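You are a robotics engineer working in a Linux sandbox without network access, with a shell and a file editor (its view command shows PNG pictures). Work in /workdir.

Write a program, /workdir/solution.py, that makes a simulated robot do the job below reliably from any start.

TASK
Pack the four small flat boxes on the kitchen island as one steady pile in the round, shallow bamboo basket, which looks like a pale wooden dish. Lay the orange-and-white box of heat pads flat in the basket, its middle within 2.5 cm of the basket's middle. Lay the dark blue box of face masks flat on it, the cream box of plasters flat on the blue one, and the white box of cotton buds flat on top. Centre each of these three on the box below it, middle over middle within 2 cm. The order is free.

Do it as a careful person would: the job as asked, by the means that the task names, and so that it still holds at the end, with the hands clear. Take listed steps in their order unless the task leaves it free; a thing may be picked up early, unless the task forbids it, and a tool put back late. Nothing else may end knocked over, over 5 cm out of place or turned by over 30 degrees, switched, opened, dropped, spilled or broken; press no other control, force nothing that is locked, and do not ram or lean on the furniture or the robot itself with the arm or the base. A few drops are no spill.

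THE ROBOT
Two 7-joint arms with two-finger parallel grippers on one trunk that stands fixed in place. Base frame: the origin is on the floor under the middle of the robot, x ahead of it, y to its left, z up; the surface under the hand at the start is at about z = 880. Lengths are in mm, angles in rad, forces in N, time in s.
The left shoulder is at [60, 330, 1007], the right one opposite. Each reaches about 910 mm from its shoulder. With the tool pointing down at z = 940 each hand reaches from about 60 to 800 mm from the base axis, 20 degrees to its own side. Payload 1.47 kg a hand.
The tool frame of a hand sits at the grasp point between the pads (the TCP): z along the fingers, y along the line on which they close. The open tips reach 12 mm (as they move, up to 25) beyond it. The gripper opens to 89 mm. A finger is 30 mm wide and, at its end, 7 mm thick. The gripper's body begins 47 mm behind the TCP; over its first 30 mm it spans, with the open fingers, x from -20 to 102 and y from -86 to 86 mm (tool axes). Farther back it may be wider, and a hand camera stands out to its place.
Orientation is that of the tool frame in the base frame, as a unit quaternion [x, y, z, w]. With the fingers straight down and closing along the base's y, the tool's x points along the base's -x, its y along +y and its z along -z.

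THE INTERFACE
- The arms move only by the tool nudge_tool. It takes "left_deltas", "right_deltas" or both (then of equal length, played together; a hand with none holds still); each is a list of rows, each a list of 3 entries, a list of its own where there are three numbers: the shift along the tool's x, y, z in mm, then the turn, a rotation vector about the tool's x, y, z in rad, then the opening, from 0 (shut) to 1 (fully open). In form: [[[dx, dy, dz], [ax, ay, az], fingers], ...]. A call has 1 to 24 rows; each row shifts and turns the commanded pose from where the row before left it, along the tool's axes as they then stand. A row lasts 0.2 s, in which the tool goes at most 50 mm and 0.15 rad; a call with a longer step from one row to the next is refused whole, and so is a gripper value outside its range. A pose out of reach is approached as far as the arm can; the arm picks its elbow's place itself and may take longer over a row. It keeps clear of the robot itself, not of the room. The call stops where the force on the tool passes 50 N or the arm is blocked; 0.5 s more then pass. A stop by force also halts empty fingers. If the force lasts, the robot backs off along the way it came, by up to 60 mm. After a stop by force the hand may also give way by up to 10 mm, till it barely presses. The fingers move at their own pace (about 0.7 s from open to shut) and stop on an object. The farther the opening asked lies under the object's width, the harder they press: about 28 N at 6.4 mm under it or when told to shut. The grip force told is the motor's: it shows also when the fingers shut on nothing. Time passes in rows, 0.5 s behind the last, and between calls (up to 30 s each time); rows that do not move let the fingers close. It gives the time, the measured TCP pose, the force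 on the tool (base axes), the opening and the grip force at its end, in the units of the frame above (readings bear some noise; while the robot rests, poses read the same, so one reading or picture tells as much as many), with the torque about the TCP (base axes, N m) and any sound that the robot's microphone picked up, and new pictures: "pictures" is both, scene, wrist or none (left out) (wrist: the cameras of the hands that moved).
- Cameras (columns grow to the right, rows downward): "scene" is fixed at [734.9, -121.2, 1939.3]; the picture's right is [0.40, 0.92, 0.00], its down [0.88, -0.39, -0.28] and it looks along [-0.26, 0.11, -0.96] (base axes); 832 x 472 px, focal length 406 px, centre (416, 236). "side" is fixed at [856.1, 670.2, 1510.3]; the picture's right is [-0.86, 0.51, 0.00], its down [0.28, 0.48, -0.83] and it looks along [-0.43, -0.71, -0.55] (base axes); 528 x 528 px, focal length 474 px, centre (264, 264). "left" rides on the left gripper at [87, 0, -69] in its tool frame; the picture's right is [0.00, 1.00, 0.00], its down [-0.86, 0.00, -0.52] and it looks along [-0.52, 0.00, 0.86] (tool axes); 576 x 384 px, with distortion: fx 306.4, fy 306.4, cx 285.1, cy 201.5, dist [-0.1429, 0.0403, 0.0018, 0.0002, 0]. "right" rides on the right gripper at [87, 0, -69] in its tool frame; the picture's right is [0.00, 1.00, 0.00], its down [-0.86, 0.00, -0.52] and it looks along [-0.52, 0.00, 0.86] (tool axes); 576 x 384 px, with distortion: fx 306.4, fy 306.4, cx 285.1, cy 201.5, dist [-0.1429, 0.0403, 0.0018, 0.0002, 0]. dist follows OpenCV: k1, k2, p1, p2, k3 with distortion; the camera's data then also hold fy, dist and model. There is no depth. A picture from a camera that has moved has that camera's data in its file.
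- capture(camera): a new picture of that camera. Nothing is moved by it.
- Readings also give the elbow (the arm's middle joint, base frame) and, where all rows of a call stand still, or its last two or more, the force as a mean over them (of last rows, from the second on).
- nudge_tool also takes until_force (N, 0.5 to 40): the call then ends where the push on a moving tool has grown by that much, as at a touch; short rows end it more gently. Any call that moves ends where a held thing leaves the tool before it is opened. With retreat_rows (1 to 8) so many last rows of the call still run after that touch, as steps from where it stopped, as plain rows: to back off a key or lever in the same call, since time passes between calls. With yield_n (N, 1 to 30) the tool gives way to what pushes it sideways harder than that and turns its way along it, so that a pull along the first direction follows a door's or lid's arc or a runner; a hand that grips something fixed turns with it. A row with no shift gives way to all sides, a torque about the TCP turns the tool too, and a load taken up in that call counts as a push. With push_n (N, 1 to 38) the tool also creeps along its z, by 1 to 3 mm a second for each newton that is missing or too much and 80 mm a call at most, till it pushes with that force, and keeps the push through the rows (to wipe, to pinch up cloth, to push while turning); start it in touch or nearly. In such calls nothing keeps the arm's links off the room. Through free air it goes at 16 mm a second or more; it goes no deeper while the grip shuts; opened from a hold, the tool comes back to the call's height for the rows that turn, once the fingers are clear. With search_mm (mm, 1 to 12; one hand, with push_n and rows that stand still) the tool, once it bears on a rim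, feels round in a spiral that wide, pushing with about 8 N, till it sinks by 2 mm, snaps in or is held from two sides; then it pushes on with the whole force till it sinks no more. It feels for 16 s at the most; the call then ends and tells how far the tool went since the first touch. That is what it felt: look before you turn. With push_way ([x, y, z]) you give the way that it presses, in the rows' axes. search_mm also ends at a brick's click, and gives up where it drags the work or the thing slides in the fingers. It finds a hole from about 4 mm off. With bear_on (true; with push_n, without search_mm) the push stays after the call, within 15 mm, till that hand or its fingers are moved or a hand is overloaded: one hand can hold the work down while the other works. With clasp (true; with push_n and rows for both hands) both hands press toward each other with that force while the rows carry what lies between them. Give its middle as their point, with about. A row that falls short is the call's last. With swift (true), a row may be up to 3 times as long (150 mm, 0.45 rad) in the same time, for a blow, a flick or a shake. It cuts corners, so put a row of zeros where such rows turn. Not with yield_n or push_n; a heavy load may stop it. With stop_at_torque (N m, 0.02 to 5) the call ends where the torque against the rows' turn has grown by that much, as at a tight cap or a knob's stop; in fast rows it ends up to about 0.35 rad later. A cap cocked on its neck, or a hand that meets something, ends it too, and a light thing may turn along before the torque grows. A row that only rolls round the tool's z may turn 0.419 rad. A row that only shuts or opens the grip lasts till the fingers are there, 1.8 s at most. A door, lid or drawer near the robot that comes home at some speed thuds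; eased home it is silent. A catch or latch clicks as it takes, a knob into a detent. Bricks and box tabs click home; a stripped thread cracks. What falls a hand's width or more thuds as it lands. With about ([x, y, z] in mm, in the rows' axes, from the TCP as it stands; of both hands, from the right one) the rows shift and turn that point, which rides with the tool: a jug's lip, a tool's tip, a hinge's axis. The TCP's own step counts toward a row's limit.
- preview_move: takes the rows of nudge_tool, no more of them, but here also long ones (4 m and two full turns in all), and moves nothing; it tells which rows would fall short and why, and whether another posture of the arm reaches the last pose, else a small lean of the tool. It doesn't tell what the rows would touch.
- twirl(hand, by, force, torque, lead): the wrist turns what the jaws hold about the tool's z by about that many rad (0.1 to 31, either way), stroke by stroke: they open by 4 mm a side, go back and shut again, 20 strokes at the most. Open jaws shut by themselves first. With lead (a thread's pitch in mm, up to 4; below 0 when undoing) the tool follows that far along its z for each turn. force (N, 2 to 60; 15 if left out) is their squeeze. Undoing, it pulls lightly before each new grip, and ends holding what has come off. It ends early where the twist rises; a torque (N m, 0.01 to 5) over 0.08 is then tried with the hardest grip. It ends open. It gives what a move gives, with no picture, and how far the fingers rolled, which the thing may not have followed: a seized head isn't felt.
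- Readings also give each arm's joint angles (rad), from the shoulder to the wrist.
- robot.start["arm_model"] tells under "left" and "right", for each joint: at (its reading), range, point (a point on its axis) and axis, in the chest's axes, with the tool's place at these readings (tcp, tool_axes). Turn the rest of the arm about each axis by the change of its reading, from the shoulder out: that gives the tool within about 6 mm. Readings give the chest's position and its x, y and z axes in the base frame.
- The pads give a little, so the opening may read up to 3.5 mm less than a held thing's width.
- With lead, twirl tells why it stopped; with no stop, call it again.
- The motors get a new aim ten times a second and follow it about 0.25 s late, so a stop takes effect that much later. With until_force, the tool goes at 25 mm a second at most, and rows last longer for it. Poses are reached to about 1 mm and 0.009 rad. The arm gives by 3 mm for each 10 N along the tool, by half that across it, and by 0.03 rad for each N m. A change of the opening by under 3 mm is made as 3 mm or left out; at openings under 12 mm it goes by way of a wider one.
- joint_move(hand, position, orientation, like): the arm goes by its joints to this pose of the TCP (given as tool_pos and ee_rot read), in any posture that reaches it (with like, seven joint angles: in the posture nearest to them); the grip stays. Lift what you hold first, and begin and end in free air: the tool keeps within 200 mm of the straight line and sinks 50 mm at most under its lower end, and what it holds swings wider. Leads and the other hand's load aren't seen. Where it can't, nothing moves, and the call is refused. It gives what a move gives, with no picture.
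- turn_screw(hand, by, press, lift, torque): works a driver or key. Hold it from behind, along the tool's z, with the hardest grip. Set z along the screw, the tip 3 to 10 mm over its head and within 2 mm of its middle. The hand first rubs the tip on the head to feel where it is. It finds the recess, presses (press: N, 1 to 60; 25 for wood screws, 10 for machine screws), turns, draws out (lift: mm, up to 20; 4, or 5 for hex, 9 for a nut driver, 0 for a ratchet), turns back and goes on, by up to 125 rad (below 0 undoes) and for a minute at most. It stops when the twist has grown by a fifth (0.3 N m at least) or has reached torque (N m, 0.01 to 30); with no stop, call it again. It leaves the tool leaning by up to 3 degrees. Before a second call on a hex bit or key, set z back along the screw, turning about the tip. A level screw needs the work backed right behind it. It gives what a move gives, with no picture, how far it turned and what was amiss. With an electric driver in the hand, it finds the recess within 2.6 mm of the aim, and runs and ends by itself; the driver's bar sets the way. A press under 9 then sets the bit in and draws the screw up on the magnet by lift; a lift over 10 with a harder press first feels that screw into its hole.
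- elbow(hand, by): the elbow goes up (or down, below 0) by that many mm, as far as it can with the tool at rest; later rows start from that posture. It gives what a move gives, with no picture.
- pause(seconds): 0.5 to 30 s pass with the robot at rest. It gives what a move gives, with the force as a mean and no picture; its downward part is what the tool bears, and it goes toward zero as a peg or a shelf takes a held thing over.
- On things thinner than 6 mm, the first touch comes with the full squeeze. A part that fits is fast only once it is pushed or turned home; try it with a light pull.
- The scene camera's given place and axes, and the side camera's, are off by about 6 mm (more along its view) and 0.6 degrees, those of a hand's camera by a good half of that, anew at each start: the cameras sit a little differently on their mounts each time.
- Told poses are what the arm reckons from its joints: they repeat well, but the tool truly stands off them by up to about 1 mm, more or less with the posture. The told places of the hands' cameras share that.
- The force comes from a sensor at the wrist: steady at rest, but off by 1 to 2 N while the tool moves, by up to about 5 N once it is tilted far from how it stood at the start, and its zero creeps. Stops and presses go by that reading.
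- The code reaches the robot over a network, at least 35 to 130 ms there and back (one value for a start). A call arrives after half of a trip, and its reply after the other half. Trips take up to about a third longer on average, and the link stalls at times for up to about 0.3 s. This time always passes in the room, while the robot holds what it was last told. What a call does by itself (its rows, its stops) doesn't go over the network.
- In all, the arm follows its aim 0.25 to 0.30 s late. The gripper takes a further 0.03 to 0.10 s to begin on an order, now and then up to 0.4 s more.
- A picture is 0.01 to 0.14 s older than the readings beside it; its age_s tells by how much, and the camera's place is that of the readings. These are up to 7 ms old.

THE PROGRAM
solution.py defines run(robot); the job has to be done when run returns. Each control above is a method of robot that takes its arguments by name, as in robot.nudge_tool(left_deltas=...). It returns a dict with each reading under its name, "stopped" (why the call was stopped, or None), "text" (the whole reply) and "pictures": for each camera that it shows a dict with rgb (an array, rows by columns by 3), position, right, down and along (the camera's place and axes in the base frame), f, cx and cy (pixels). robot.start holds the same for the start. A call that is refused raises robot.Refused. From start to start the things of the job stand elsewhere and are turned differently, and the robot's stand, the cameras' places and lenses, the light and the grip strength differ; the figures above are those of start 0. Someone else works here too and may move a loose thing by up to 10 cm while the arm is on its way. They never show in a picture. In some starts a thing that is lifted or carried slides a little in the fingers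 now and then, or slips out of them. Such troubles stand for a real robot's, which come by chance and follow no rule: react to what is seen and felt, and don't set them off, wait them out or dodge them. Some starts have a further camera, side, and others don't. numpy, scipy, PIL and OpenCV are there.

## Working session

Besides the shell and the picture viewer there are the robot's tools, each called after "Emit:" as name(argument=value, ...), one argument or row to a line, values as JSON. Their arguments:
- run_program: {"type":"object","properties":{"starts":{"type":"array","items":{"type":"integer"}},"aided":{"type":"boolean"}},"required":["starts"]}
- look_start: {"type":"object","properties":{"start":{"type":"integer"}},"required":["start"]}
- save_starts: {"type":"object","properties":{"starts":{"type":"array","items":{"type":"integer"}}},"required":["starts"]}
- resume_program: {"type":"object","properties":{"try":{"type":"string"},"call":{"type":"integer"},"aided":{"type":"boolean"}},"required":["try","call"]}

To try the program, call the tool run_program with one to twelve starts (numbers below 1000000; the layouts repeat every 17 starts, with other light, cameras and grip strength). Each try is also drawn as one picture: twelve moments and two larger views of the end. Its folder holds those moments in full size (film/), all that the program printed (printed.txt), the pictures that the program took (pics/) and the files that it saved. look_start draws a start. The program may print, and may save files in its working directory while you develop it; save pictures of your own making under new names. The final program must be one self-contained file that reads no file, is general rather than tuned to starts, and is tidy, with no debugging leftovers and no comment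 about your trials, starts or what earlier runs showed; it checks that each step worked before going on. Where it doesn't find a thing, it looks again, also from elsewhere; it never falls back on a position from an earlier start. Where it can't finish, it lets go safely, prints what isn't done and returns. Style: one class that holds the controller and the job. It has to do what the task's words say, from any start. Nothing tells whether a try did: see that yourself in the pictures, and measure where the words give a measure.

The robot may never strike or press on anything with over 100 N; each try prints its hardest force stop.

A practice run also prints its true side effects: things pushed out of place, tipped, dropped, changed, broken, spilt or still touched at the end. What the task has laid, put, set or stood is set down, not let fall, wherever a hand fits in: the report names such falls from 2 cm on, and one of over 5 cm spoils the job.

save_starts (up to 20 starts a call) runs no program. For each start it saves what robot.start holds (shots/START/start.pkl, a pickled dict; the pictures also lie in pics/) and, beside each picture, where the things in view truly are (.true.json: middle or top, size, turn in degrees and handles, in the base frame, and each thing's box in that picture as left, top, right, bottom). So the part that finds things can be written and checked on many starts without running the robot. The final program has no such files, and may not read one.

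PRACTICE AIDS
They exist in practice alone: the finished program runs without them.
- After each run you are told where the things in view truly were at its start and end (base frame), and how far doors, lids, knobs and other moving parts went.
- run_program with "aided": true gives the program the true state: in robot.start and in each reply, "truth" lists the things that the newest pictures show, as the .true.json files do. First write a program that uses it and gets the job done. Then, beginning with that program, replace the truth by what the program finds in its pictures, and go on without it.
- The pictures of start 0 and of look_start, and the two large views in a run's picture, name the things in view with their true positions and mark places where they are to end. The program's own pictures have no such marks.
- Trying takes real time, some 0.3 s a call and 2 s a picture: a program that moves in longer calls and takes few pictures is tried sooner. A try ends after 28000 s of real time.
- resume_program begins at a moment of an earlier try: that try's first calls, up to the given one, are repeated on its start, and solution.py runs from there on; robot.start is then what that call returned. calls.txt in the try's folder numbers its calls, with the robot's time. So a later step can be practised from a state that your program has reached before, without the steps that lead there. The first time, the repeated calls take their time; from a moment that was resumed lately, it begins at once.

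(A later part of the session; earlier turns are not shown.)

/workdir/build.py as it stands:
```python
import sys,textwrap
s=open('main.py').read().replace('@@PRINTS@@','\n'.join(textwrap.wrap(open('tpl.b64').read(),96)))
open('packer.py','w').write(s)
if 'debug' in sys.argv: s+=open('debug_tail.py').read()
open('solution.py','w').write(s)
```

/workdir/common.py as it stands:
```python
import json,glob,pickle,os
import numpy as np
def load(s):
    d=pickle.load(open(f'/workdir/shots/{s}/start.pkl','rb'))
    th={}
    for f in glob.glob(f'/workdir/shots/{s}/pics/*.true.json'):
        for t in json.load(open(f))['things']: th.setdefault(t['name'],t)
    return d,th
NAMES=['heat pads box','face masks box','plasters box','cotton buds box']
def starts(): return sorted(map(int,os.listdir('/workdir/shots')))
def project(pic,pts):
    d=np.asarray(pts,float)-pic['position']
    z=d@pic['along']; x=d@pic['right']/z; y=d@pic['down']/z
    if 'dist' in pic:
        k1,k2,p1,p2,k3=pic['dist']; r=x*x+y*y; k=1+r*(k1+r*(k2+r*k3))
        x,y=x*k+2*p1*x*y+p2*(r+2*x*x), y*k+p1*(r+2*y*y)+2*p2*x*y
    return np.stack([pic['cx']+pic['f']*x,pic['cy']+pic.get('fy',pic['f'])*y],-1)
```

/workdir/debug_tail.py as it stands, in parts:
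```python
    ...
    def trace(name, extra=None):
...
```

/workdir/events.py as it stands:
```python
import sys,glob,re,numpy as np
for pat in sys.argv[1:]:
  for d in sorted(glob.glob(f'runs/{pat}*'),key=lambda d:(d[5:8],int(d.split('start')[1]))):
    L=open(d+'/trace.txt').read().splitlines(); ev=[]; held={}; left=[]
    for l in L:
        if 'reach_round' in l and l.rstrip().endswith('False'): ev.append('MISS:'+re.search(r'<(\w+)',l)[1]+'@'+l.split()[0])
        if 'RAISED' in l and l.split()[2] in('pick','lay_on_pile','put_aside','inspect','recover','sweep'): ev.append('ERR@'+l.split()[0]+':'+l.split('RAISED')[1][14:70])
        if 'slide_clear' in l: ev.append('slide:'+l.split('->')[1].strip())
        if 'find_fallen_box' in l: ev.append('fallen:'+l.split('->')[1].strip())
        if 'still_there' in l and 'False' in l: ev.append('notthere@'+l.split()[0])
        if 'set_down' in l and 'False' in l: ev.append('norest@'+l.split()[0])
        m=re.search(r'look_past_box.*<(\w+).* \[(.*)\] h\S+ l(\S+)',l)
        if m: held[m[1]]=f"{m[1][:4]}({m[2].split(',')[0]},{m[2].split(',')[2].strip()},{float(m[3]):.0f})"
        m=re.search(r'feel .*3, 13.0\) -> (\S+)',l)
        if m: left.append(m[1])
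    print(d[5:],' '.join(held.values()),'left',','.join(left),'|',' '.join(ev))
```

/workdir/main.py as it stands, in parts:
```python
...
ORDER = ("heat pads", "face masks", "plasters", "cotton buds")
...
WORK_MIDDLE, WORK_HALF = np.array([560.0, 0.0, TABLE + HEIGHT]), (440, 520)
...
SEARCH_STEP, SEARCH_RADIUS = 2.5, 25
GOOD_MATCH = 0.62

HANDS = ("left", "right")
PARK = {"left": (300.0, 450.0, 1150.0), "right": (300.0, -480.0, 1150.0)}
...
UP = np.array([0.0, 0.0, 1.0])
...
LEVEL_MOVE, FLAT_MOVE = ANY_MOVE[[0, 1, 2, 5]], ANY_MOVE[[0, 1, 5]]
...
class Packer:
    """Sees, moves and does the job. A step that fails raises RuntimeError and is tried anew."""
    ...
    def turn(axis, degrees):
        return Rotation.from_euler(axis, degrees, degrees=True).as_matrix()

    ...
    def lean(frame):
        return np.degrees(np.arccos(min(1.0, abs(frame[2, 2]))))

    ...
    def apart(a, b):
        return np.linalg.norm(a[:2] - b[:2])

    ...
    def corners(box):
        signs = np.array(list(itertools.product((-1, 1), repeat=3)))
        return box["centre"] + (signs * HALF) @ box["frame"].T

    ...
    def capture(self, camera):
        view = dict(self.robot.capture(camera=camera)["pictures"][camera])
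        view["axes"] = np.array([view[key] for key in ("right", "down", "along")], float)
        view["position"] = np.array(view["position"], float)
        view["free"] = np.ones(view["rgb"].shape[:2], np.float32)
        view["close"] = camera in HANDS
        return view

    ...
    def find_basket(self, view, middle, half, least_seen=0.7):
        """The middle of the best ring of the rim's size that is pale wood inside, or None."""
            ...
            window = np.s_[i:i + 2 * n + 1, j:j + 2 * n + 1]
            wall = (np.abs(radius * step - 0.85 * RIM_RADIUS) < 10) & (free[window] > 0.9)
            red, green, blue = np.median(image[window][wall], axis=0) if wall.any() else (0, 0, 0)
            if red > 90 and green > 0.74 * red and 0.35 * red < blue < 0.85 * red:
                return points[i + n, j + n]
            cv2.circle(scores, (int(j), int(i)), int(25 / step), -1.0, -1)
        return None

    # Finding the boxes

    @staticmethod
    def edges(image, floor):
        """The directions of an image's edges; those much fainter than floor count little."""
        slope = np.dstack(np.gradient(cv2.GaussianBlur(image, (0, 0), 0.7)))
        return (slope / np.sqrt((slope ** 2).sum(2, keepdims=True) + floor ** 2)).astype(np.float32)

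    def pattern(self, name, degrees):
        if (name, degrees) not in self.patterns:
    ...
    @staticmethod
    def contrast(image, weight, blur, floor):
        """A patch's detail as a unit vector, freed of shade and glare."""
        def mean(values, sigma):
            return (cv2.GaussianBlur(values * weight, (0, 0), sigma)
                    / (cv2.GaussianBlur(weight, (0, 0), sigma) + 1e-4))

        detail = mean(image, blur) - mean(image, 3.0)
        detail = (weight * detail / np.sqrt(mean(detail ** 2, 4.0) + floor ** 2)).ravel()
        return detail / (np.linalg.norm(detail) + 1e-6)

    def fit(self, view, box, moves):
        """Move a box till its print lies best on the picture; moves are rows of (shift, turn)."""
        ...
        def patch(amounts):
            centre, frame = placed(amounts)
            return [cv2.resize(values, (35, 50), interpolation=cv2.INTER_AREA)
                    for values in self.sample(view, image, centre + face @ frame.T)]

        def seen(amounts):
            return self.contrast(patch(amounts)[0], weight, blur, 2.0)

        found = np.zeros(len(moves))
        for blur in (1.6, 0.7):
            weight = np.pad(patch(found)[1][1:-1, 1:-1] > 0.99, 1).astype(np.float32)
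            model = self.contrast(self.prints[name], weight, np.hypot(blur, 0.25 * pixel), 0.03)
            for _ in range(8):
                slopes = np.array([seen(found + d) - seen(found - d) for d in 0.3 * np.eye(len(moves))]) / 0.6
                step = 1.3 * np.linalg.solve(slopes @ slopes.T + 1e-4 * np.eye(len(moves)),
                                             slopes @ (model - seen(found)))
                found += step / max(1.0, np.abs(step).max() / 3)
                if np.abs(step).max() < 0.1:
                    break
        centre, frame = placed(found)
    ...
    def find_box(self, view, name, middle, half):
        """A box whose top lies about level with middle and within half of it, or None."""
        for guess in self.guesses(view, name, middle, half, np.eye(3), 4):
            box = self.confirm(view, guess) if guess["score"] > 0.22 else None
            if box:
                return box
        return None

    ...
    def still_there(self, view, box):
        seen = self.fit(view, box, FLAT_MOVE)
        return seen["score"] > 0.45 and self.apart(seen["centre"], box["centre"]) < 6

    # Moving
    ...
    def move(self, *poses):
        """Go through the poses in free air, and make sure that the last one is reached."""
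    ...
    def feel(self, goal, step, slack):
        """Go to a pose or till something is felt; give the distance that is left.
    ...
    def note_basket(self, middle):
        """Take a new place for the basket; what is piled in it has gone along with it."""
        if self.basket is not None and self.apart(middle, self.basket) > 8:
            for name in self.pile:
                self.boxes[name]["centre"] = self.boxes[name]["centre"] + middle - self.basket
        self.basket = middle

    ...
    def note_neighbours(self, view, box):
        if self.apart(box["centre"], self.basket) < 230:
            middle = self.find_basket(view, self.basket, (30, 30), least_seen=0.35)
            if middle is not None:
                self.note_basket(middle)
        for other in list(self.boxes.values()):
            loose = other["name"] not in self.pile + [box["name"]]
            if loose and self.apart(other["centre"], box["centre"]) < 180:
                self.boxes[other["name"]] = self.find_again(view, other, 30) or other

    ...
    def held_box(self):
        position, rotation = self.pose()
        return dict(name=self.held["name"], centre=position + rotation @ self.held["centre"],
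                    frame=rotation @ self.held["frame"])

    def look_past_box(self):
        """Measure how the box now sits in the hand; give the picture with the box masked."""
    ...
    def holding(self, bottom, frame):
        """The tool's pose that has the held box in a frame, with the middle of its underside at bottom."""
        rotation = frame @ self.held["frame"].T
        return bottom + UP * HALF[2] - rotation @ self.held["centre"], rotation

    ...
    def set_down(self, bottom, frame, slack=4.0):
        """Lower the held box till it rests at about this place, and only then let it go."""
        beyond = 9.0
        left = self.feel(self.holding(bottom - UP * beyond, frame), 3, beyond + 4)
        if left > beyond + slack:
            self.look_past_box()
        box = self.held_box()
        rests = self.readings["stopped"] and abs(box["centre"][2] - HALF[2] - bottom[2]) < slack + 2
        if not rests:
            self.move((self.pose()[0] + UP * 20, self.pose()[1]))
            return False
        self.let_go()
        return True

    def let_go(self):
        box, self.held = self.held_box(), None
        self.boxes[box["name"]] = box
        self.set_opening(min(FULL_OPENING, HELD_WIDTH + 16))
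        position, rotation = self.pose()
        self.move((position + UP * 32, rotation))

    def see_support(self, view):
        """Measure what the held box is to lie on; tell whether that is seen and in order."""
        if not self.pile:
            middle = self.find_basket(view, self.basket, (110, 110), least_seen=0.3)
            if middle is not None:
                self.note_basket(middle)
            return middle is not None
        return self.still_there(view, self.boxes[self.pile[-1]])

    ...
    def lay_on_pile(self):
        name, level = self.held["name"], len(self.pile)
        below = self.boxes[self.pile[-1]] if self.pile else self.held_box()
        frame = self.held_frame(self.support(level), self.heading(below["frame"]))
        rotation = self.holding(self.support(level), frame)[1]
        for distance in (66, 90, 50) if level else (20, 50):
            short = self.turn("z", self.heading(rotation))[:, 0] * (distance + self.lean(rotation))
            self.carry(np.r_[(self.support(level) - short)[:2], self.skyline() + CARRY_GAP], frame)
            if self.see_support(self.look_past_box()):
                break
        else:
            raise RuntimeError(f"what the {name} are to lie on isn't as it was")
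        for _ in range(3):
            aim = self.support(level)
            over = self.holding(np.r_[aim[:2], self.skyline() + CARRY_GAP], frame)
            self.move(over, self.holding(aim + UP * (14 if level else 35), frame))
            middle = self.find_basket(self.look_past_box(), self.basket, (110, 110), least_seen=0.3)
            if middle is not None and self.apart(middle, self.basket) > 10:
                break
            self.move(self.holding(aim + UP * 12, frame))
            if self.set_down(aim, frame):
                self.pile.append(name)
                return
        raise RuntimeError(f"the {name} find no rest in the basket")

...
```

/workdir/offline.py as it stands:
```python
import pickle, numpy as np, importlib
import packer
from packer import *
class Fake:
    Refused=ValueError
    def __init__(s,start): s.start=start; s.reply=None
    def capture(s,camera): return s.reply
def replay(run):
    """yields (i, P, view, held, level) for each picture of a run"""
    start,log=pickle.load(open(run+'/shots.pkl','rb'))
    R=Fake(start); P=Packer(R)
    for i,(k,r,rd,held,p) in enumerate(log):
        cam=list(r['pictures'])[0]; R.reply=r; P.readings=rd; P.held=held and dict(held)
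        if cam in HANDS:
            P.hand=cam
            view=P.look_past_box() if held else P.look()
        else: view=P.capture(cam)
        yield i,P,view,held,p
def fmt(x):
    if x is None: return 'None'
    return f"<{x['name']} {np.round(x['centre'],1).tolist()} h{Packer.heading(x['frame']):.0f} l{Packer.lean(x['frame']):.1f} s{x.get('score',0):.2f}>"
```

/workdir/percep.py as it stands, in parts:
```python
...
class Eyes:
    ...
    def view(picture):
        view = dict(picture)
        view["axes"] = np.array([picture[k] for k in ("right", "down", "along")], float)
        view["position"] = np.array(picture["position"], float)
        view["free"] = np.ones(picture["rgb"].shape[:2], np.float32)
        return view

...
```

View /workdir/viz/show.png

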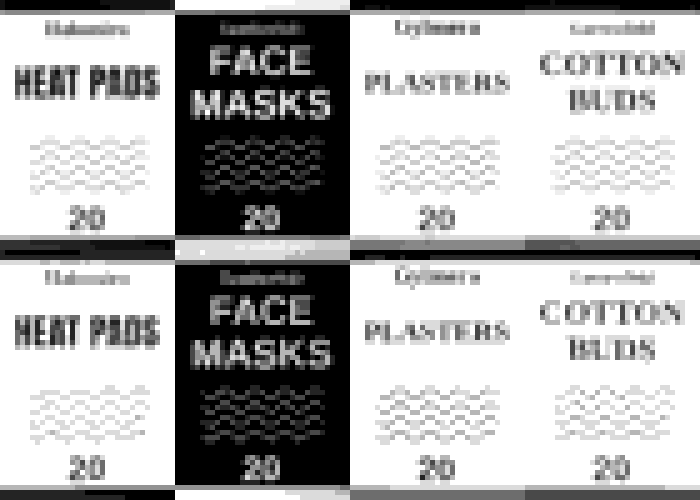

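```bash
cd /workdir && python3 - <<'E'
s=open('main.py').read()
s=s.replace('def contrast(image, weight, blur, floor):','def contrast(image, weight, blur, shade, floor):')
s=s.replace('detail = mean(image, blur) - mean(image, 3.0)','detail = mean(image, blur) - mean(image, shade)')
s=s.replace('return self.contrast(patch(amounts)[0], weight, blur, 2.0)','return self.contrast(patch(amounts)[0], weight, blur, shade, 2.0)')
s=s.replace('for blur in (1.6, 0.7):','for blur, shade in FIT_STAGES[view["close"]]:')
s=s.replace('np.hypot(blur, 0.25 * pixel), 0.03)','np.hypot(blur, 0.25 * pixel), shade, 0.03)')
s=s.replace('GOOD_MATCH = 0.62\n','GOOD_MATCH = 0.62\nFIT_STAGES = {False: ((1.6, 3.0), (0.7, 3.0)), True: ((1.6, 3.0), (0.7, 3.0))}\n')
open('main.py','w').write(s)
E
python3 build.py debug
cat > t_close.py <<'E'
from offline import *
import sys
from multiprocessing import Pool
cv2.setNumThreads(1)
S=pickle.load(open('close.pkl','rb'))
start=pickle.load(open('shots/0/start.pkl','rb'))
P=Packer(Fake(start))
def job(a):
    k,st=a
    packer.FIT_STAGES[True]=st
    run,i,kind,v,pose,g=S[k]
    x,y,z=pose[1].T
    moves=np.array([np.r_[x,0,0,0],np.r_[y,0,0,0],np.r_[z,0,0,0],np.r_[0,0,0,y]])
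    f=P.fit(v,g,FLAT_MOVE); a=P.fit(v,g,moves)
    w=max(P.fit(v,dict(g,centre=g['centre']+d),FLAT_MOVE)['score'] for d in ((30,0,0),(-20,-20,0),(20,20,0),(15,-15,0)))
    return f['score'],a['score'],w,*(pose[1].T@(a['centre']-g['centre'])),P.lean(a['frame'])
if __name__=='__main__':
  with Pool(2) as pool:
    for st in (((1.6,3),(.7,3)),((1.6,3),(.7,1.5)),((1.6,3),(.6,1.1)),((1.2,2.2),(.6,1.1)),((1.6,3),(.9,1.8),(.5,1.))):
      for kind in ('grasp',):
        ks=[k for k,s in enumerate(S) if s[2]==kind]
        r=np.array(pool.map(job,[(k,st) for k in ks]))
        print(st,kind,'flat',np.percentile(r[:,0],(0,10,50)).round(2),'free',np.percentile(r[:,1],(0,10,50)).round(2),'wrong',np.percentile(r[:,2],(50,90,100)).round(2),'d',np.median(r[:,3:],0).round(1),r[:,3:].std(0).round(1))
E
time python3 t_close.py
```

```text
((1.6, 3), (0.7, 3)) grasp flat [0.52 0.56 0.75] free [0.54 0.57 0.75] wrong [0.35 0.45 0.55] d [-2.6  0.1  0.1  0.6] [1.4 0.6 0.9 0.7]
((1.6, 3), (0.7, 1.5)) grasp flat [0.52 0.68 0.84] free [0.67 0.7  0.84] wrong [0.34 0.47 0.52] d [-2.1  0.  -0.2  0.2] [0.9 0.6 0.7 0.4]
((1.6, 3), (0.6, 1.1)) grasp flat [0.5  0.75 0.88] free [0.75 0.78 0.88] wrong [0.27 0.44 0.49] d [-1.8 -0.  -0.3  0.2] [0.9 0.6 0.7 0.1]
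((1.2, 2.2), (0.6, 1.1)) grasp flat [0.5  0.76 0.88] free [0.75 0.77 0.88] wrong [0.26 0.4  0.5 ] d [-1.9 -0.  -0.4  0.1] [0.9 0.6 0.7 0.1]
((1.6, 3), (0.9, 1.8), (0.5, 1.0)) grasp flat [0.48 0.78 0.89] free [0.79 0.81 0.9 ] wrong [0.25 0.46 0.5 ] d [-1.8 -0.  -0.4  0.1] [0.9 0.6 0.7 0.1]
real	0m49.896s
user	1m32.617s
sys	0m3.659s
```

```bash
cd /workdir && cat > mkset2.py <<'E'
from offline import *
import glob,sys,re,ast
S=[]
for run in sorted(sum([glob.glob(f'runs/{p}*') for p in sys.argv[1:]],[])):
    L=open(run+'/trace.txt').read().splitlines()
    for i,P,view,held,p in replay(run):
        if not view['close']: continue
        t=str(P.readings['time_s'])
        for l in L:
            w=l.split()
            if w[1]!=t: continue
            m=re.search(r'find_box \(view, ([a-z ]+), (\[.*?\]), \((\d+), \d+\)\) -> <[a-z ]+ (\[.*?\]) h(\S+) l\S+ s(\S+)>',l)
            if m and m[3]!='440' and not held: S.append((run,i,'find',view,m[1],np.array(ast.literal_eval(m[2])),int(m[3]),np.array(ast.literal_eval(m[4])),float(m[6])))
            m=re.search(r'still_there \(view, <([a-z ]+) (\[.*?\]) h(\S+) l.*True',l)
            if m and held: S.append((run,i,'peek',view,dict(name=m[1],centre=np.array(ast.literal_eval(m[2])),frame=P.turn('z',float(m[3])))))
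pickle.dump(S,open('far.pkl','wb')); print(len(S))
E
python3 mkset2.py 009
cat > t_far.py <<'E'
from offline import *
import sys
from multiprocessing import Pool
cv2.setNumThreads(1)
S=pickle.load(open('far.pkl','rb'))
start=pickle.load(open('shots/0/start.pkl','rb'))
P=Packer(Fake(start))
def job(a):
    k,st=a
    packer.FIT_STAGES[True]=st
    s=S[k]; v=s[3]
    if s[2]=='peek':
        g=s[4]
        return P.fit(v,g,LEVEL_MOVE)['score'],max(P.fit(v,dict(g,centre=g['centre']+d),LEVEL_MOVE)['score'] for d in ((30,0,0),(-20,-20,0),(20,20,0),(15,-15,0)))
    name,mid,half,c,sc=s[4:]
    P.basket=np.r_[c[:2],924] if c[2]>896 else np.r_[0,0,924.]
    b=P.find_box(v,name,mid,(min(half,70),)*2)
    if not b: return 0,0,9,9,9
    r=max(P.fit(v,dict(b,name=n),FLAT_MOVE)['score'] for n in ORDER if n!=name)
    return b['score'],b['score']-r,*(b['centre']-c)
if __name__=='__main__':
  with Pool(2) as pool:
    for st in (((1.6,3),(.7,3)),((1.6,3),(.7,1.5)),((1.6,3),(.6,1.1)),((1.6,3),(.9,1.8),(.5,1.))):
      for kind in ('peek','find'):
        ks=[k for k,s in enumerate(S) if s[2]==kind]
        r=np.array(pool.map(job,[(k,st) for k in ks]))
        print(st,kind,'score',np.percentile(r[:,0],(0,2,10,50)).round(2),'wrong/margin',np.percentile(r[:,1],(0,2,50,90,100)).round(2),np.median(r[:,2:],0).round(1),np.abs(r[:,2:]).max(0).round(1))
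E
time python3 t_far.py
```

```text
205
((1.6, 3), (0.7, 3)) peek score [0.53 0.55 0.72 0.91] wrong/margin [0.2  0.24 0.39 0.48 0.55] [] []
((1.6, 3), (0.7, 3)) find score [0.74 0.84 0.94 0.98] wrong/margin [0.09 0.11 0.45 0.82 1.04] [-0.8 -0.8  0. ] [2.3 4.6 3.2]
((1.6, 3), (0.7, 1.5)) peek score [0.59 0.68 0.74 0.92] wrong/margin [0.11 0.19 0.29 0.33 0.4 ] [] []
((1.6, 3), (0.7, 1.5)) find score [0.74 0.85 0.95 0.97] wrong/margin [0.13 0.19 0.39 0.81 1.07] [-0.8 -0.8  0. ] [2.3 2.4 0. ]
((1.6, 3), (0.6, 1.1)) peek score [0.67 0.72 0.78 0.95] wrong/margin [0.07 0.12 0.23 0.31 0.38] [] []
((1.6, 3), (0.6, 1.1)) find score [0.73 0.84 0.94 0.96] wrong/margin [0.1  0.21 0.34 0.83 0.99] [-0.8 -0.8  0. ] [2.3 2.5 0. ]
((1.6, 3), (0.9, 1.8), (0.5, 1.0)) peek score [0.7  0.74 0.82 0.97] wrong/margin [0.1  0.11 0.22 0.32 0.4 ] [] []
((1.6, 3), (0.9, 1.8), (0.5, 1.0)) find score [0.73 0.83 0.94 0.97] wrong/margin [0.1  0.2  0.33 0.77 0.97] [-0.8 -0.8  0. ] [2.3 2.5 0. ]
real	2m28.789s
user	4m37.866s
sys	0m5.088s
```

```bash
cd /workdir && python3 - <<'E'
s=open('main.py').read()
s=s.replace('''GOOD_MATCH = 0.62
FIT_STAGES = {False: ((1.6, 3.0), (0.7, 3.0)), True: ((1.6, 3.0), (0.7, 3.0))}
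''','''GOOD_MATCH = 0.6
# The band of detail, in print pixels, that each stage of a fit goes by.
FAR_BANDS, CLOSE_BANDS = ((1.6, 3.0), (0.7, 3.0)), ((1.6, 3.0), (0.9, 1.8), (0.5, 1.0))
''')
s=s.replace('in FIT_STAGES[view["close"]]:','in CLOSE_BANDS if view["close"] else FAR_BANDS:')
s=s.replace('''        seen = self.fit(view, box, FLAT_MOVE)
        return seen["score"] > 0.45 and self.apart(seen["centre"], box["centre"]) < 6
''','''        seen = self.fit(view, box, LEVEL_MOVE)
        return seen["score"] > 0.52 and np.linalg.norm(seen["centre"] - box["centre"]) < 9
''')
s=s.replace('''        if self.apart(box["centre"], self.basket) < 230:
            middle = self.find_basket(view, self.basket, (30, 30), least_seen=0.35)
            if middle is not None:
                self.note_basket(middle)
        for other''','''        for other''')
s=s.replace('''    # Finding the boxes
''','''    def glimpse_basket(self, view):
        """The basket's middle from a partly hidden rim, with its known place given the first say."""
        middle = self.find_basket(view, self.basket, (5, 5), least_seen=0.3)
        return self.find_basket(view, self.basket, (110, 110), least_seen=0.4) if middle is None else middle

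    # Finding the boxes
''')
s=s.replace('''            middle = self.find_basket(view, self.basket, (110, 110), least_seen=0.3)
            if middle is not None:
                self.note_basket(middle)
            return''','''            middle = self.glimpse_basket(view)
            if middle is not None and self.apart(middle, self.basket) > 10:
                self.note_basket(middle)
            return''')
s=s.replace('middle = self.find_basket(self.look_past_box(), self.basket, (110, 110), least_seen=0.3)','middle = self.glimpse_basket(self.look_past_box())')
a=s.index('        beyond = 9.0'); b=s.index('        self.let_go()\n        return True')
s=s[:a]+'''        beyond = 10.0
        left = self.feel(self.holding(bottom - UP * beyond, frame), 3, beyond + slack)
        if left > beyond + slack:
            self.look_past_box()
        if not self.readings["stopped"] or self.corners(self.held_box())[:, 2].min() > bottom[2] + slack + 2:
            self.move((self.pose()[0] + UP * 20, self.pose()[1]))
            return False
'''+s[b:]
open('main.py','w').write(s)
E
python3 build.py debug
cat > t_survey.py <<'E'
from offline import *
from common import load,NAMES,starts
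from multiprocessing import Pool
cv2.setNumThreads(1)
def job(s):
    d,th=load(s); R=Fake(d); P=Packer(R); R.reply=d
    v=P.capture('scene'); out=[]
    for n,N in zip(ORDER,NAMES):
        b=P.find_box(v,n,WORK_MIDDLE,WORK_HALF)
        out.append((round(b['score'],2),int(P.apart(b['centre'],np.array(th[N]['centre'])))) if b else None)
    return s,out
with Pool(2) as p: R=p.map(job,starts())
print('missing',[(s,i) for s,o in R for i,x in enumerate(o) if not x])
print('low',[(s,i,x) for s,o in R for i,x in enumerate(o) if x and (x[0]<.8 or x[1]>25)])
E
time python3 t_survey.py
```

```text
missing [(7, 1), (11, 0)]
low [(1, 0, (0.62, 13)), (5, 0, (0.62, 3)), (7, 0, (0.67, 10)), (16, 0, (0.67, 10)), (19, 0, (0.69, 12)), (31, 1, (0.74, 6)), (36, 0, (0.6, 16))]
real	0m52.215s
user	1m36.127s
sys	0m0.163s
```

Emit:
run_program(
  starts=[14,16,17,18,19,20,21,22,23,24,25,26],
)

```text
start 14: the program ran to its end; ended at 125 s after 82 calls; force stops 0; side effects: none; picture: runs/010_start14/film.png
truly, at the start (base frame, mm): heat pads box middle [264.0, 82.0, 894.0], turned 135.0 degrees; fruit basket top [505.0, -25.0, 885.0], turned -47.0 degrees; face masks box middle [363.0, 151.0, 894.0], turned 135.0 degrees; plasters box middle [810.0, -197.0, 894.0], turned 135.0 degrees; cotton buds box middle [639.0, -305.0, 894.0], turned 135.0 degrees; bamboo basket middle [505.0, -25.0, 904.0], turned -47.0 degrees; mandarin peel middle [530.0, 290.0, 884.0], turned 135.0 degrees; carrot top middle [583.0, 237.0, 894.0], turned 175.0 degrees; cabbage core middle [635.0, 185.0, 896.0], turned -145.0 degrees; utensil top drawer middle [446.0, 35.0, 748.0], slid to 0.0 (shut 0.0, open 276.0); wooden pestle middle [707.0, 184.0, 891.0], turned 143.0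 degrees
truly, at the end (base frame, mm): heat pads box middle [508.0, -23.0, 899.0], turned 135.0 degrees; fruit basket top [505.0, -25.0, 885.0], turned -47.0 degrees; face masks box middle [509.0, -23.0, 927.0], turned 135.0 degrees; plasters box middle [511.0, -23.0, 955.0], turned 135.0 degrees; cotton buds box middle [513.0, -21.0, 983.0], turned 135.0 degrees; mandarin peel middle [530.0, 290.0, 884.0], turned 135.0 degrees; carrot top middle [583.0, 237.0, 894.0], turned 175.0 degrees; sesame pot middle [672.0, 481.0, 908.0], turned 135.0 degrees
truly, parts that move: utensil top drawer slides from 0 (shut) to 276 (open) mm: 0 at the start, 0 to 0 on the way, 0 at the end; utensil second drawer slides from 0 (shut) to 276 (open) mm: 0 at the start, 0 to 0 on the way, 0 at the end; seasoning top drawer slides from 0 (shut) to 276 (open) mm: 0 at the start, 0 to 0 on the way, 0 at the end; vacuum pump slides from 0 (shut) to 34 (open) mm: -0 at the start, -0 to -0 on the way, -0 at the end; vacuum keeper lid turns from 0 (shut) to 100 (open) degrees: -0 at the start, -0 to -0 on the way, -0 at the end; release valve button slides from 0 (shut) to 3 (open) mm: -0 at the start, -0 to -0 on the way, -0 at the end
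Done: the four boxes are piled in the basket.

start 16: the program ran to its end; ended at 88 s after 50 calls; force stops 0; side effects: heat pads boxs doesn't lie flat; heat pads box was let fall 3 cm into its place; picture: runs/010_start16/film.png
truly, at the start (base frame, mm): heat pads box middle [258.0, 81.0, 894.0], turned 135.0 degrees; fruit basket top [452.0, -15.0, 885.0], turned 50.0 degrees; face masks box middle [354.0, 305.0, 894.0], turned 135.0 degrees; plasters box middle [631.0, -80.0, 894.0], turned 135.0 degrees; cotton buds box middle [676.0, -199.0, 894.0], turned 135.0 degrees; bamboo basket middle [452.0, -15.0, 904.0], turned 50.0 degrees; mandarin peel middle [495.0, 325.0, 884.0], turned 135.0 degrees; carrot top middle [548.0, 272.0, 894.0], turned 175.0 degrees; cabbage core middle [600.0, 220.0, 896.0], turned -145.0 degrees; utensil top drawer middle [410.0, 71.0, 748.0], slid to 0.0 (shut 0.0, open 276.0); wooden pestle middle [672.0, 219.0, 891.0], turned 143.0 degrees
truly, at the end (base frame, mm): heat pads box middle [421.0, -44.0, 916.0], turned 133.0 degrees; fruit basket top [449.0, -16.0, 885.0], turned 52.0 degrees; face masks box middle [354.0, 305.0, 894.0], turned 135.0 degrees; plasters box middle [631.0, -80.0, 894.0], turned 135.0 degrees; cotton buds box middle [676.0, -199.0, 894.0], turned 135.0 degrees; mandarin peel middle [495.0, 325.0, 884.0], turned 135.0 degrees; carrot top middle [548.0, 272.0, 894.0], turned 175.0 degrees; sesame pot middle [636.0, 516.0, 908.0], turned 135.0 degrees
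truly, parts that move: utensil top drawer slides from 0 (shut) to 276 (open) mm: 0 at the start, 0 to 0 on the way, 0 at the end
Trying again: what the heat pads are to lie on isn't as it was.
Trying again: there is no free place for the heat pads.
Trying again: there is no free place for the heat pads.
Trying again: there is no free place for the heat pads.
Trying again: there is no free place for the heat pads.
Trying again: there is no free place for the heat pads.
Trying again: there is no free place for the heat pads.
Trying again: there is no free place for the heat pads.
Trying again: there is no free place for the heat pads.
Trying again: there is no free place for the heat pads.
Trying again: there is no free place for the heat pads.
Trying again: there is no free place for the heat pads.
Trying again: there is no free place for the heat pads.
Trying again: there is no free place for the heat pads.
Trying again: there is no free place for the heat pads.
Trying again: there is no free place for the heat pads.
Not done: heat pads, face masks, plasters, cotton buds

start 17: the program ran to its end; ended at 121 s after 79 calls; force stops 0; side effects: none; picture: runs/010_start17/film.png
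truly, at the start (base frame, mm): heat pads box middle [426.0, 231.0, 894.0], turned 135.0 degrees; fruit basket top [587.0, -7.0, 885.0], turned 135.0 degrees; face masks box middle [315.0, 124.0, 894.0], turned 135.0 degrees; plasters box middle [745.0, -121.0, 894.0], turned 135.0 degrees; cotton buds box middle [754.0, -346.0, 894.0], turned 135.0 degrees; bamboo basket middle [587.0, -7.0, 904.0], turned 135.0 degrees; utensil top drawer middle [481.0, 0.0, 748.0], slid to 0.0 (shut 0.0, open 276.0); mandarin peel middle [565.0, 255.0, 884.0], turned 135.0 degrees; carrot top middle [619.0, 202.0, 894.0], turned 175.0 degrees; cabbage core middle [671.0, 149.0, 896.0], turned -145.0 degrees
truly, at the end (base frame, mm): heat pads box middle [589.0, -4.0, 899.0], turned 135.0 degrees; fruit basket top [587.0, -7.0, 885.0], turned 135.0 degrees; face masks box middle [590.0, -4.0, 927.0], turned 135.0 degrees; plasters box middle [591.0, -2.0, 955.0], turned 135.0 degrees; cotton buds box middle [592.0, -1.0, 983.0], turned 134.0 degrees; mandarin peel middle [565.0, 255.0, 884.0], turned 135.0 degrees
truly, parts that move: utensil top drawer slides from 0 (shut) to 276 (open) mm: 0 at the start, 0 to 0 on the way, 0 at the end; seasoning top drawer slides from 0 (shut) to 276 (open) mm: 0 at the start, 0 to 0 on the way, 0 at the end
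Done: the four boxes are piled in the basket.

start 18: the program ran to its end; ended at 125 s after 82 calls; force stops 0; side effects: none; picture: runs/010_start18/film.png
truly, at the start (base frame, mm): heat pads box middle [284.0, 123.0, 894.0], turned 135.0 degrees; fruit basket top [489.0, -32.0, 885.0], turned -137.0 degrees; face masks box middle [405.0, 163.0, 894.0], turned 135.0 degrees; plasters box middle [748.0, -158.0, 894.0], turned 135.0 degrees; cotton buds box middle [702.0, -299.0, 894.0], turned 135.0 degrees; bamboo basket middle [489.0, -32.0, 904.0], turned -137.0 degrees; mandarin peel middle [530.0, 290.0, 884.0], turned 135.0 degrees; carrot top middle [583.0, 237.0, 894.0], turned 175.0 degrees; cabbage core middle [635.0, 185.0, 896.0], turned -145.0 degrees
truly, at the end (base frame, mm): heat pads box middle [491.0, -32.0, 899.0], turned 135.0 degrees; fruit basket top [489.0, -32.0, 885.0], turned -137.0 degrees; face masks box middle [493.0, -32.0, 927.0], turned 135.0 degrees; plasters box middle [496.0, -27.0, 955.0], turned 134.0 degrees; cotton buds box middle [497.0, -25.0, 983.0], turned 133.0 degrees; mandarin peel middle [530.0, 290.0, 884.0], turned 135.0 degrees; carrot top middle [583.0, 237.0, 894.0], turned 175.0 degrees; sesame pot middle [672.0, 481.0, 908.0], turned 135.0 degrees
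truly, parts that move: utensil top drawer slides from 0 (shut) to 276 (open) mm: 0 at the start, 0 to 0 on the way, 0 at the end; utensil second drawer slides from 0 (shut) to 276 (open) mm: 0 at the start, 0 to 0 on the way, 0 at the end; seasoning top drawer slides from 0 (shut) to 276 (open) mm: 0 at the start, 0 to 0 on the way, 0 at the end
Done: the four boxes are piled in the basket.

start 19: the program ran to its end; ended at 122 s after 82 calls; force stops 0; side effects: none; picture: runs/010_start19/film.png
truly, at the start (base frame, mm): heat pads box middle [290.0, 115.0, 894.0], turned 135.0 degrees; fruit basket top [552.0, 28.0, 885.0], turned 135.0 degrees; face masks box middle [421.0, 185.0, 894.0], turned 135.0 degrees; plasters box middle [772.0, -276.0, 894.0], turned 135.0 degrees; cotton buds box middle [701.0, -86.0, 894.0], turned 135.0 degrees; bamboo basket middle [552.0, 28.0, 904.0], turned 135.0 degrees; mandarin peel middle [530.0, 290.0, 884.0], turned 135.0 degrees; carrot top middle [583.0, 237.0, 894.0], turned 175.0 degrees; cabbage core middle [635.0, 185.0, 896.0], turned -145.0 degrees
truly, at the end (base frame, mm): heat pads box middle [553.0, 30.0, 899.0], turned 135.0 degrees; fruit basket top [552.0, 28.0, 885.0], turned 135.0 degrees; face masks box middle [555.0, 31.0, 927.0], turned 135.0 degrees; plasters box middle [556.0, 33.0, 955.0], turned 135.0 degrees; cotton buds box middle [557.0, 33.0, 983.0], turned 135.0 degrees; mandarin peel middle [530.0, 290.0, 884.0], turned 135.0 degrees; carrot top middle [583.0, 237.0, 894.0], turned 175.0 degrees; sesame pot middle [672.0, 481.0, 908.0], turned 135.0 degrees
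truly, parts that move: utensil top drawer slides from 0 (shut) to 276 (open) mm: 0 at the start, 0 to 0 on the way, 0 at the end; utensil second drawer slides from 0 (shut) to 276 (open) mm: 0 at the start, 0 to 0 on the way, 0 at the end; vacuum keeper lid turns from 0 (shut) to 100 (open) degrees: -0 at the start, -0 to -0 on the way, -0 at the end; seasoning top drawer slides from 0 (shut) to 276 (open) mm: 0 at the start, 0 to 0 on the way, 0 at the end
Done: the four boxes are piled in the basket.

start 20: the program ran to its end; ended at 125 s after 79 calls; force stops 0; side effects: none; picture: runs/010_start20/film.png
truly, at the start (base frame, mm): heat pads box middle [311.0, 119.0, 894.0], turned 135.0 degrees; fruit basket top [523.0, -6.0, 885.0], turned 133.0 degrees; face masks box middle [469.0, 190.0, 894.0], turned 135.0 degrees; plasters box middle [698.0, -315.0, 894.0], turned 135.0 degrees; cotton buds box middle [651.0, -222.0, 894.0], turned 135.0 degrees; bamboo basket middle [523.0, -6.0, 904.0], turned 133.0 degrees; carrot top middle [583.0, 237.0, 894.0], turned 175.0 degrees; mandarin peel middle [530.0, 290.0, 884.0], turned 135.0 degrees; cabbage core middle [635.0, 185.0, 896.0], turned -145.0 degrees; utensil top drawer middle [446.0, 35.0, 748.0], slid to 0.0 (shut 0.0, open 276.0); wooden pestle middle [707.0, 184.0, 891.0], turned 143.0 degrees
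truly, at the end (base frame, mm): heat pads box middle [524.0, -5.0, 899.0], turned 135.0 degrees; fruit basket top [523.0, -6.0, 885.0], turned 133.0 degrees; face masks box middle [526.0, -5.0, 927.0], turned 134.0 degrees; plasters box middle [528.0, -2.0, 955.0], turned 134.0 degrees; cotton buds box middle [529.0, 0.0, 983.0], turned 134.0 degrees; mandarin peel middle [530.0, 290.0, 884.0], turned 135.0 degrees; carrot top middle [583.0, 237.0, 894.0], turned 175.0 degrees; sesame pot middle [672.0, 481.0, 908.0], turned 135.0 degrees
truly, parts that move: utensil top drawer slides from 0 (shut) to 276 (open) mm: 0 at the start, 0 to 0 on the way, 0 at the end
Done: the four boxes are piled in the basket.

start 21: the program ran to its end; ended at 192 s after 117 calls; force stops 0; side effects: none; picture: runs/010_start21/film.png
truly, at the start (base frame, mm): heat pads box middle [341.0, 79.0, 894.0], turned 135.0 degrees; fruit basket top [538.0, -101.0, 885.0], turned -66.0 degrees; face masks box middle [441.0, 151.0, 894.0], turned 135.0 degrees; plasters box middle [793.0, -157.0, 894.0], turned 135.0 degrees; cotton buds box middle [677.0, -331.0, 894.0], turned 135.0 degrees; bamboo basket middle [538.0, -101.0, 904.0], turned -66.0 degrees; mandarin peel middle [565.0, 255.0, 884.0], turned 135.0 degrees; carrot top middle [619.0, 202.0, 894.0], turned 175.0 degrees; cabbage core middle [671.0, 149.0, 896.0], turned -145.0 degrees; utensil top drawer middle [481.0, 0.0, 748.0], slid to 0.0 (shut 0.0, open 276.0)
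truly, at the end (base frame, mm): heat pads box middle [539.0, -100.0, 899.0], turned 134.0 degrees; fruit basket top [538.0, -101.0, 885.0], turned -66.0 degrees; face masks box middle [542.0, -100.0, 927.0], turned 134.0 degrees; plasters box middle [543.0, -98.0, 955.0], turned 134.0 degrees; cotton buds box middle [545.0, -96.0, 983.0], turned 135.0 degrees; mandarin peel middle [565.0, 255.0, 884.0], turned 135.0 degrees
truly, parts that move: utensil top drawer slides from 0 (shut) to 276 (open) mm: 0 at the start, 0 to 0 on the way, 0 at the end; seasoning top drawer slides from 0 (shut) to 276 (open) mm: 0 at the start, 0 to 0 on the way, 0 at the end; vacuum keeper lid turns from 0 (shut) to 100 (open) degrees: -0 at the start, -0 to -0 on the way, -0 at the end; seasoning middle drawer slides from 0 (shut) to 276 (open) mm: 0 at the start, 0 to 0 on the way, 0 at the end
Trying again: what the heat pads are to lie on isn't as it was.
Done: the four boxes are piled in the basket.

start 22: the program ran to its end; ended at 123 s after 83 calls; force stops 0; side effects: none; picture: runs/010_start22/film.png
truly, at the start (base frame, mm): heat pads box middle [275.0, 138.0, 894.0], turned 135.0 degrees; fruit basket top [546.0, 41.0, 885.0], turned 40.0 degrees; face masks box middle [349.0, 81.0, 894.0], turned 135.0 degrees; plasters box middle [770.0, -90.0, 894.0], turned 135.0 degrees; cotton buds box middle [693.0, -185.0, 894.0], turned 135.0 degrees; bamboo basket middle [546.0, 41.0, 904.0], turned 40.0 degrees; mandarin peel middle [565.0, 325.0, 884.0], turned 135.0 degrees; carrot top middle [619.0, 272.0, 894.0], turned 175.0 degrees; cabbage core middle [671.0, 220.0, 896.0], turned -145.0 degrees
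truly, at the end (base frame, mm): heat pads box middle [548.0, 41.0, 899.0], turned 136.0 degrees; fruit basket top [546.0, 41.0, 885.0], turned 41.0 degrees; face masks box middle [549.0, 41.0, 927.0], turned 136.0 degrees; plasters box middle [550.0, 42.0, 955.0], turned 135.0 degrees; cotton buds box middle [551.0, 44.0, 983.0], turned 136.0 degrees; mandarin peel middle [565.0, 325.0, 884.0], turned 135.0 degrees; carrot top middle [619.0, 272.0, 894.0], turned 175.0 degrees
truly, parts that move: utensil top drawer slides from 0 (shut) to 276 (open) mm: 0 at the start, 0 to 0 on the way, 0 at the end; utensil second drawer slides from 0 (shut) to 276 (open) mm: 0 at the start, 0 to 0 on the way, 0 at the end; seasoning top drawer slides from 0 (shut) to 276 (open) mm: 0 at the start, 0 to 0 on the way, 0 at the end
Done: the four boxes are piled in the basket.

start 23: the program ran to its end; ended at 125 s after 83 calls; force stops 0; side effects: none; picture: runs/010_start23/film.png
truly, at the start (base frame, mm): heat pads box middle [339.0, 153.0, 894.0], turned 135.0 degrees; fruit basket top [540.0, -53.0, 885.0], turned -135.0 degrees; face masks box middle [485.0, 199.0, 894.0], turned 135.0 degrees; plasters box middle [755.0, -236.0, 894.0], turned 135.0 degrees; cotton buds box middle [595.0, -245.0, 894.0], turned 135.0 degrees; mandarin peel middle [565.0, 255.0, 884.0], turned 135.0 degrees; bamboo basket middle [540.0, -53.0, 904.0], turned -135.0 degrees; carrot top middle [619.0, 202.0, 894.0], turned 175.0 degrees; cabbage core middle [671.0, 149.0, 896.0], turned -145.0 degrees; utensil top drawer middle [481.0, 0.0, 748.0], slid to 0.0 (shut 0.0, open 276.0); wooden pestle middle [742.0, 148.0, 891.0], turned 143.0 degrees
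truly, at the end (base frame, mm): heat pads box middle [540.0, -50.0, 899.0], turned 134.0 degrees; fruit basket top [540.0, -53.0, 885.0], turned -135.0 degrees; face masks box middle [542.0, -50.0, 927.0], turned 134.0 degrees; plasters box middle [543.0, -49.0, 955.0], turned 134.0 degrees; cotton buds box middle [545.0, -47.0, 983.0], turned 134.0 degrees; mandarin peel middle [565.0, 255.0, 884.0], turned 135.0 degrees
truly, parts that move: utensil top drawer slides from 0 (shut) to 276 (open) mm: 0 at the start, 0 to 0 on the way, 0 at the end
Done: the four boxes are piled in the basket.

start 24: the program ran to its end; ended at 127 s after 83 calls; force stops 0; side effects: none; picture: runs/010_start24/film.png
truly, at the start (base frame, mm): heat pads box middle [334.0, 71.0, 894.0], turned 135.0 degrees; fruit basket top [534.0, -74.0, 885.0], turned 140.0 degrees; face masks box middle [400.0, 165.0, 894.0], turned 135.0 degrees; plasters box middle [637.0, -233.0, 894.0], turned 135.0 degrees; cotton buds box middle [723.0, -281.0, 894.0], turned 135.0 degrees; bamboo basket middle [534.0, -74.0, 904.0], turned 140.0 degrees; mandarin peel middle [565.0, 255.0, 884.0], turned 135.0 degrees; carrot top middle [619.0, 202.0, 894.0], turned 175.0 degrees; cabbage core middle [671.0, 149.0, 896.0], turned -145.0 degrees
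truly, at the end (base frame, mm): heat pads box middle [537.0, -72.0, 899.0], turned 136.0 degrees; fruit basket top [534.0, -74.0, 885.0], turned 140.0 degrees; face masks box middle [539.0, -70.0, 927.0], turned 136.0 degrees; plasters box middle [539.0, -68.0, 955.0], turned 136.0 degrees; cotton buds box middle [541.0, -66.0, 983.0], turned 136.0 degrees; mandarin peel middle [565.0, 255.0, 884.0], turned 135.0 degrees
truly, parts that move: utensil top drawer slides from 0 (shut) to 276 (open) mm: 0 at the start, 0 to 0 on the way, 0 at the end; utensil second drawer slides from 0 (shut) to 276 (open) mm: 0 at the start, 0 to 0 on the way, 0 at the end; seasoning top drawer slides from 0 (shut) to 276 (open) mm: 0 at the start, 0 to 0 on the way, 0 at the end; seasoning middle drawer slides from 0 (shut) to 276 (open) mm: 0 at the start, 0 to 0 on the way, 0 at the end
Done: the four boxes are piled in the basket.

start 25: the program ran to its end; ended at 125 s after 82 calls; force stops 0; side effects: none; picture: runs/010_start25/film.png
truly, at the start (base frame, mm): heat pads box middle [376.0, 98.0, 894.0], turned 135.0 degrees; fruit basket top [552.0, 28.0, 885.0], turned 135.0 degrees; face masks box middle [421.0, 212.0, 894.0], turned 135.0 degrees; plasters box middle [640.0, -261.0, 894.0], turned 135.0 degrees; cotton buds box middle [789.0, -274.0, 894.0], turned 135.0 degrees; bamboo basket middle [552.0, 28.0, 904.0], turned 135.0 degrees; carrot top middle [583.0, 237.0, 894.0], turned 175.0 degrees; mandarin peel middle [530.0, 290.0, 884.0], turned 135.0 degrees; cabbage core middle [635.0, 185.0, 896.0], turned -145.0 degrees
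truly, at the end (base frame, mm): heat pads box middle [553.0, 31.0, 899.0], turned 135.0 degrees; fruit basket top [552.0, 28.0, 885.0], turned 135.0 degrees; face masks box middle [554.0, 33.0, 927.0], turned 135.0 degrees; plasters box middle [554.0, 35.0, 955.0], turned 135.0 degrees; cotton buds box middle [555.0, 36.0, 983.0], turned 135.0 degrees; mandarin peel middle [530.0, 290.0, 884.0], turned 135.0 degrees; carrot top middle [583.0, 237.0, 894.0], turned 175.0 degrees; sesame pot middle [672.0, 481.0, 908.0], turned 135.0 degrees
truly, parts that move: utensil top drawer slides from 0 (shut) to 276 (open) mm: 0 at the start, 0 to 0 on the way, 0 at the end; utensil second drawer slides from 0 (shut) to 276 (open) mm: 0 at the start, 0 to 0 on the way, 0 at the end; seasoning top drawer slides from 0 (shut) to 276 (open) mm: 0 at the start, 0 to 0 on the way, 0 at the end; vacuum keeper lid turns from 0 (shut) to 100 (open) degrees: -0 at the start, -0 to -0 on the way, -0 at the end
Done: the four boxes are piled in the basket.

start 26: the program ran to its end; ended at 127 s after 81 calls; force stops 0; side effects: none; picture: runs/010_start26/film.png
truly, at the start (base frame, mm): heat pads box middle [409.0, 132.0, 894.0], turned 135.0 degrees; fruit basket top [557.0, -47.0, 885.0], turned -149.0 degrees; face masks box middle [457.0, 259.0, 894.0], turned 135.0 degrees; plasters box middle [686.0, -249.0, 894.0], turned 135.0 degrees; cotton buds box middle [785.0, -280.0, 894.0], turned 135.0 degrees; bamboo basket middle [557.0, -47.0, 904.0], turned -149.0 degrees; mandarin peel middle [565.0, 255.0, 884.0], turned 135.0 degrees; carrot top middle [619.0, 202.0, 894.0], turned 175.0 degrees; cabbage core middle [671.0, 149.0, 896.0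], turned -145.0 degrees; utensil top drawer middle [481.0, 0.0, 748.0], slid to 0.0 (shut 0.0, open 276.0); wooden pestle middle [742.0, 148.0, 891.0], turned 143.0 degrees
truly, at the end (base frame, mm): heat pads box middle [559.0, -46.0, 899.0], turned 135.0 degrees; fruit basket top [557.0, -47.0, 885.0], turned -149.0 degrees; face masks box middle [560.0, -45.0, 927.0], turned 135.0 degrees; plasters box middle [561.0, -41.0, 955.0], turned 135.0 degrees; cotton buds box middle [561.0, -39.0, 983.0], turned 135.0 degrees; mandarin peel middle [565.0, 255.0, 884.0], turned 135.0 degrees
truly, parts that move: utensil top drawer slides from 0 (shut) to 276 (open) mm: 0 at the start, 0 to 0 on the way, 0 at the end; utensil second drawer slides from 0 (shut) to 276 (open) mm: 0 at the start, 0 to 0 on the way, 0 at the end; seasoning top drawer slides from 0 (shut) to 276 (open) mm: 0 at the start, 0 to 0 on the way, 0 at the end; vacuum keeper lid turns from 0 (shut) to 100 (open) degrees: -0 at the start, -0 to -0 on the way, -0 at the end; vacuum pump slides from 0 (shut) to 34 (open) mm: -0 at the start, -0 to -0 on the way, -0 at the end
Done: the four boxes are piled in the basket.
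```

```bash
cd /workdir && python3 events.py 010
```

```text
010_start14 heat(0.2,14.8,2) face(-0.2,13.0,1) plas(-8.1,14.7,23) cott(-2.1,10.1,1) left  | 
010_start16 heat(23.8,8.1,0) left  | MISS:heat@12 slide:True ERR@30:"what the heat pads are to lie on isn't as it was") ERR@31:'there is no free place for the heat pads') ERR@31:'there is no free place for the heat pads') ERR@32:'there is no free place for the heat pads') ERR@32:'there is no free place for the heat pads') ERR@33:'there is no free place for the heat pads') ERR@33:'there is no free place for the heat pads') ERR@34:'there is no free place for the heat pads') ERR@34:'there is no free place for the heat pads') ERR@35:'there is no free place for the heat pads') ERR@35:'there is no free place for the heat pads') ERR@36:'there is no free place for the heat pads') ERR@36:'there is no free place for the heat pads') ERR@37:'there is no free place for the heat pads') ERR@37:'there is no free place for the heat pads') ERR@38:'there is no free place for the heat pads') ERR@38:'there is no free place for the heat pads') ERR@39:'there is no free place for the heat pads') ERR@39:'there is no free place for the heat pads') ERR@40:'there is no free place for the heat pads') ERR@40:'there is no free place for the heat pads') ERR@41:'there is no free place for the heat pads') ERR@41:'there is no free place for the heat pads') ERR@42:'there is no free place for the heat pads') ERR@42:'there is no free place for the heat pads') ERR@43:'there is no free place for the heat pads') ERR@43:'there is no free place for the heat pads') ERR@44:'there is no free place for the heat pads') ERR@44:'there is no free place for the heat pads') ERR@45:'there is no free place for the heat pads') ERR@45:'there is no free place for the heat pads')
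010_start17 heat(-3.8,11.6,0) face(-1.7,8.6,1) plas(-3.3,11.6,13) cott(-2.7,11.2,8) left  | 
010_start18 heat(-2.2,9.9,1) face(-0.6,7.7,1) plas(-6.4,13.8,11) cott(-3.5,10.5,2) left  | 
010_start19 heat(-1.7,8.6,1) face(-1.1,8.5,0) plas(-5.5,12.0,22) cott(-1.8,8.7,4) left  | MISS:plasters@46
010_start20 heat(-2.6,9.9,1) face(-1.6,7.8,0) plas(-2.0,9.0,1) cott(-1.4,9.0,0) left  | 
010_start21 heat(-0.9,9.0,0) face(-1.3,9.2,0) plas(-5.0,11.6,23) cott(-2.2,8.7,1) left  | ERR@23:"what the heat pads are to lie on isn't as it was")
010_start22 heat(-1.8,26.1,1) face(0.0,9.2,0) plas(-5.9,13.1,19) cott(-1.4,10.1,0) left  | MISS:heat@11
010_start23 heat(-1.5,9.5,1) face(-1.8,8.5,1) plas(-4.7,18.8,8) cott(-1.5,21.7,2) left  | MISS:face@29
010_start24 heat(-2.1,10.2,1) face(-3.9,13.9,1) plas(-1.8,14.0,0) cott(-0.9,9.1,1) left  | MISS:heat@12
010_start25 heat(-2.3,10.4,1) face(-1.9,9.8,1) plas(-1.5,9.0,0) cott(-5.0,12.6,19) left  | MISS:face@28
010_start26 heat(-2.8,9.2,1) face(0.0,7.3,0) plas(23.6,9.7,1) cott(-4.5,12.1,17) left  | 
```

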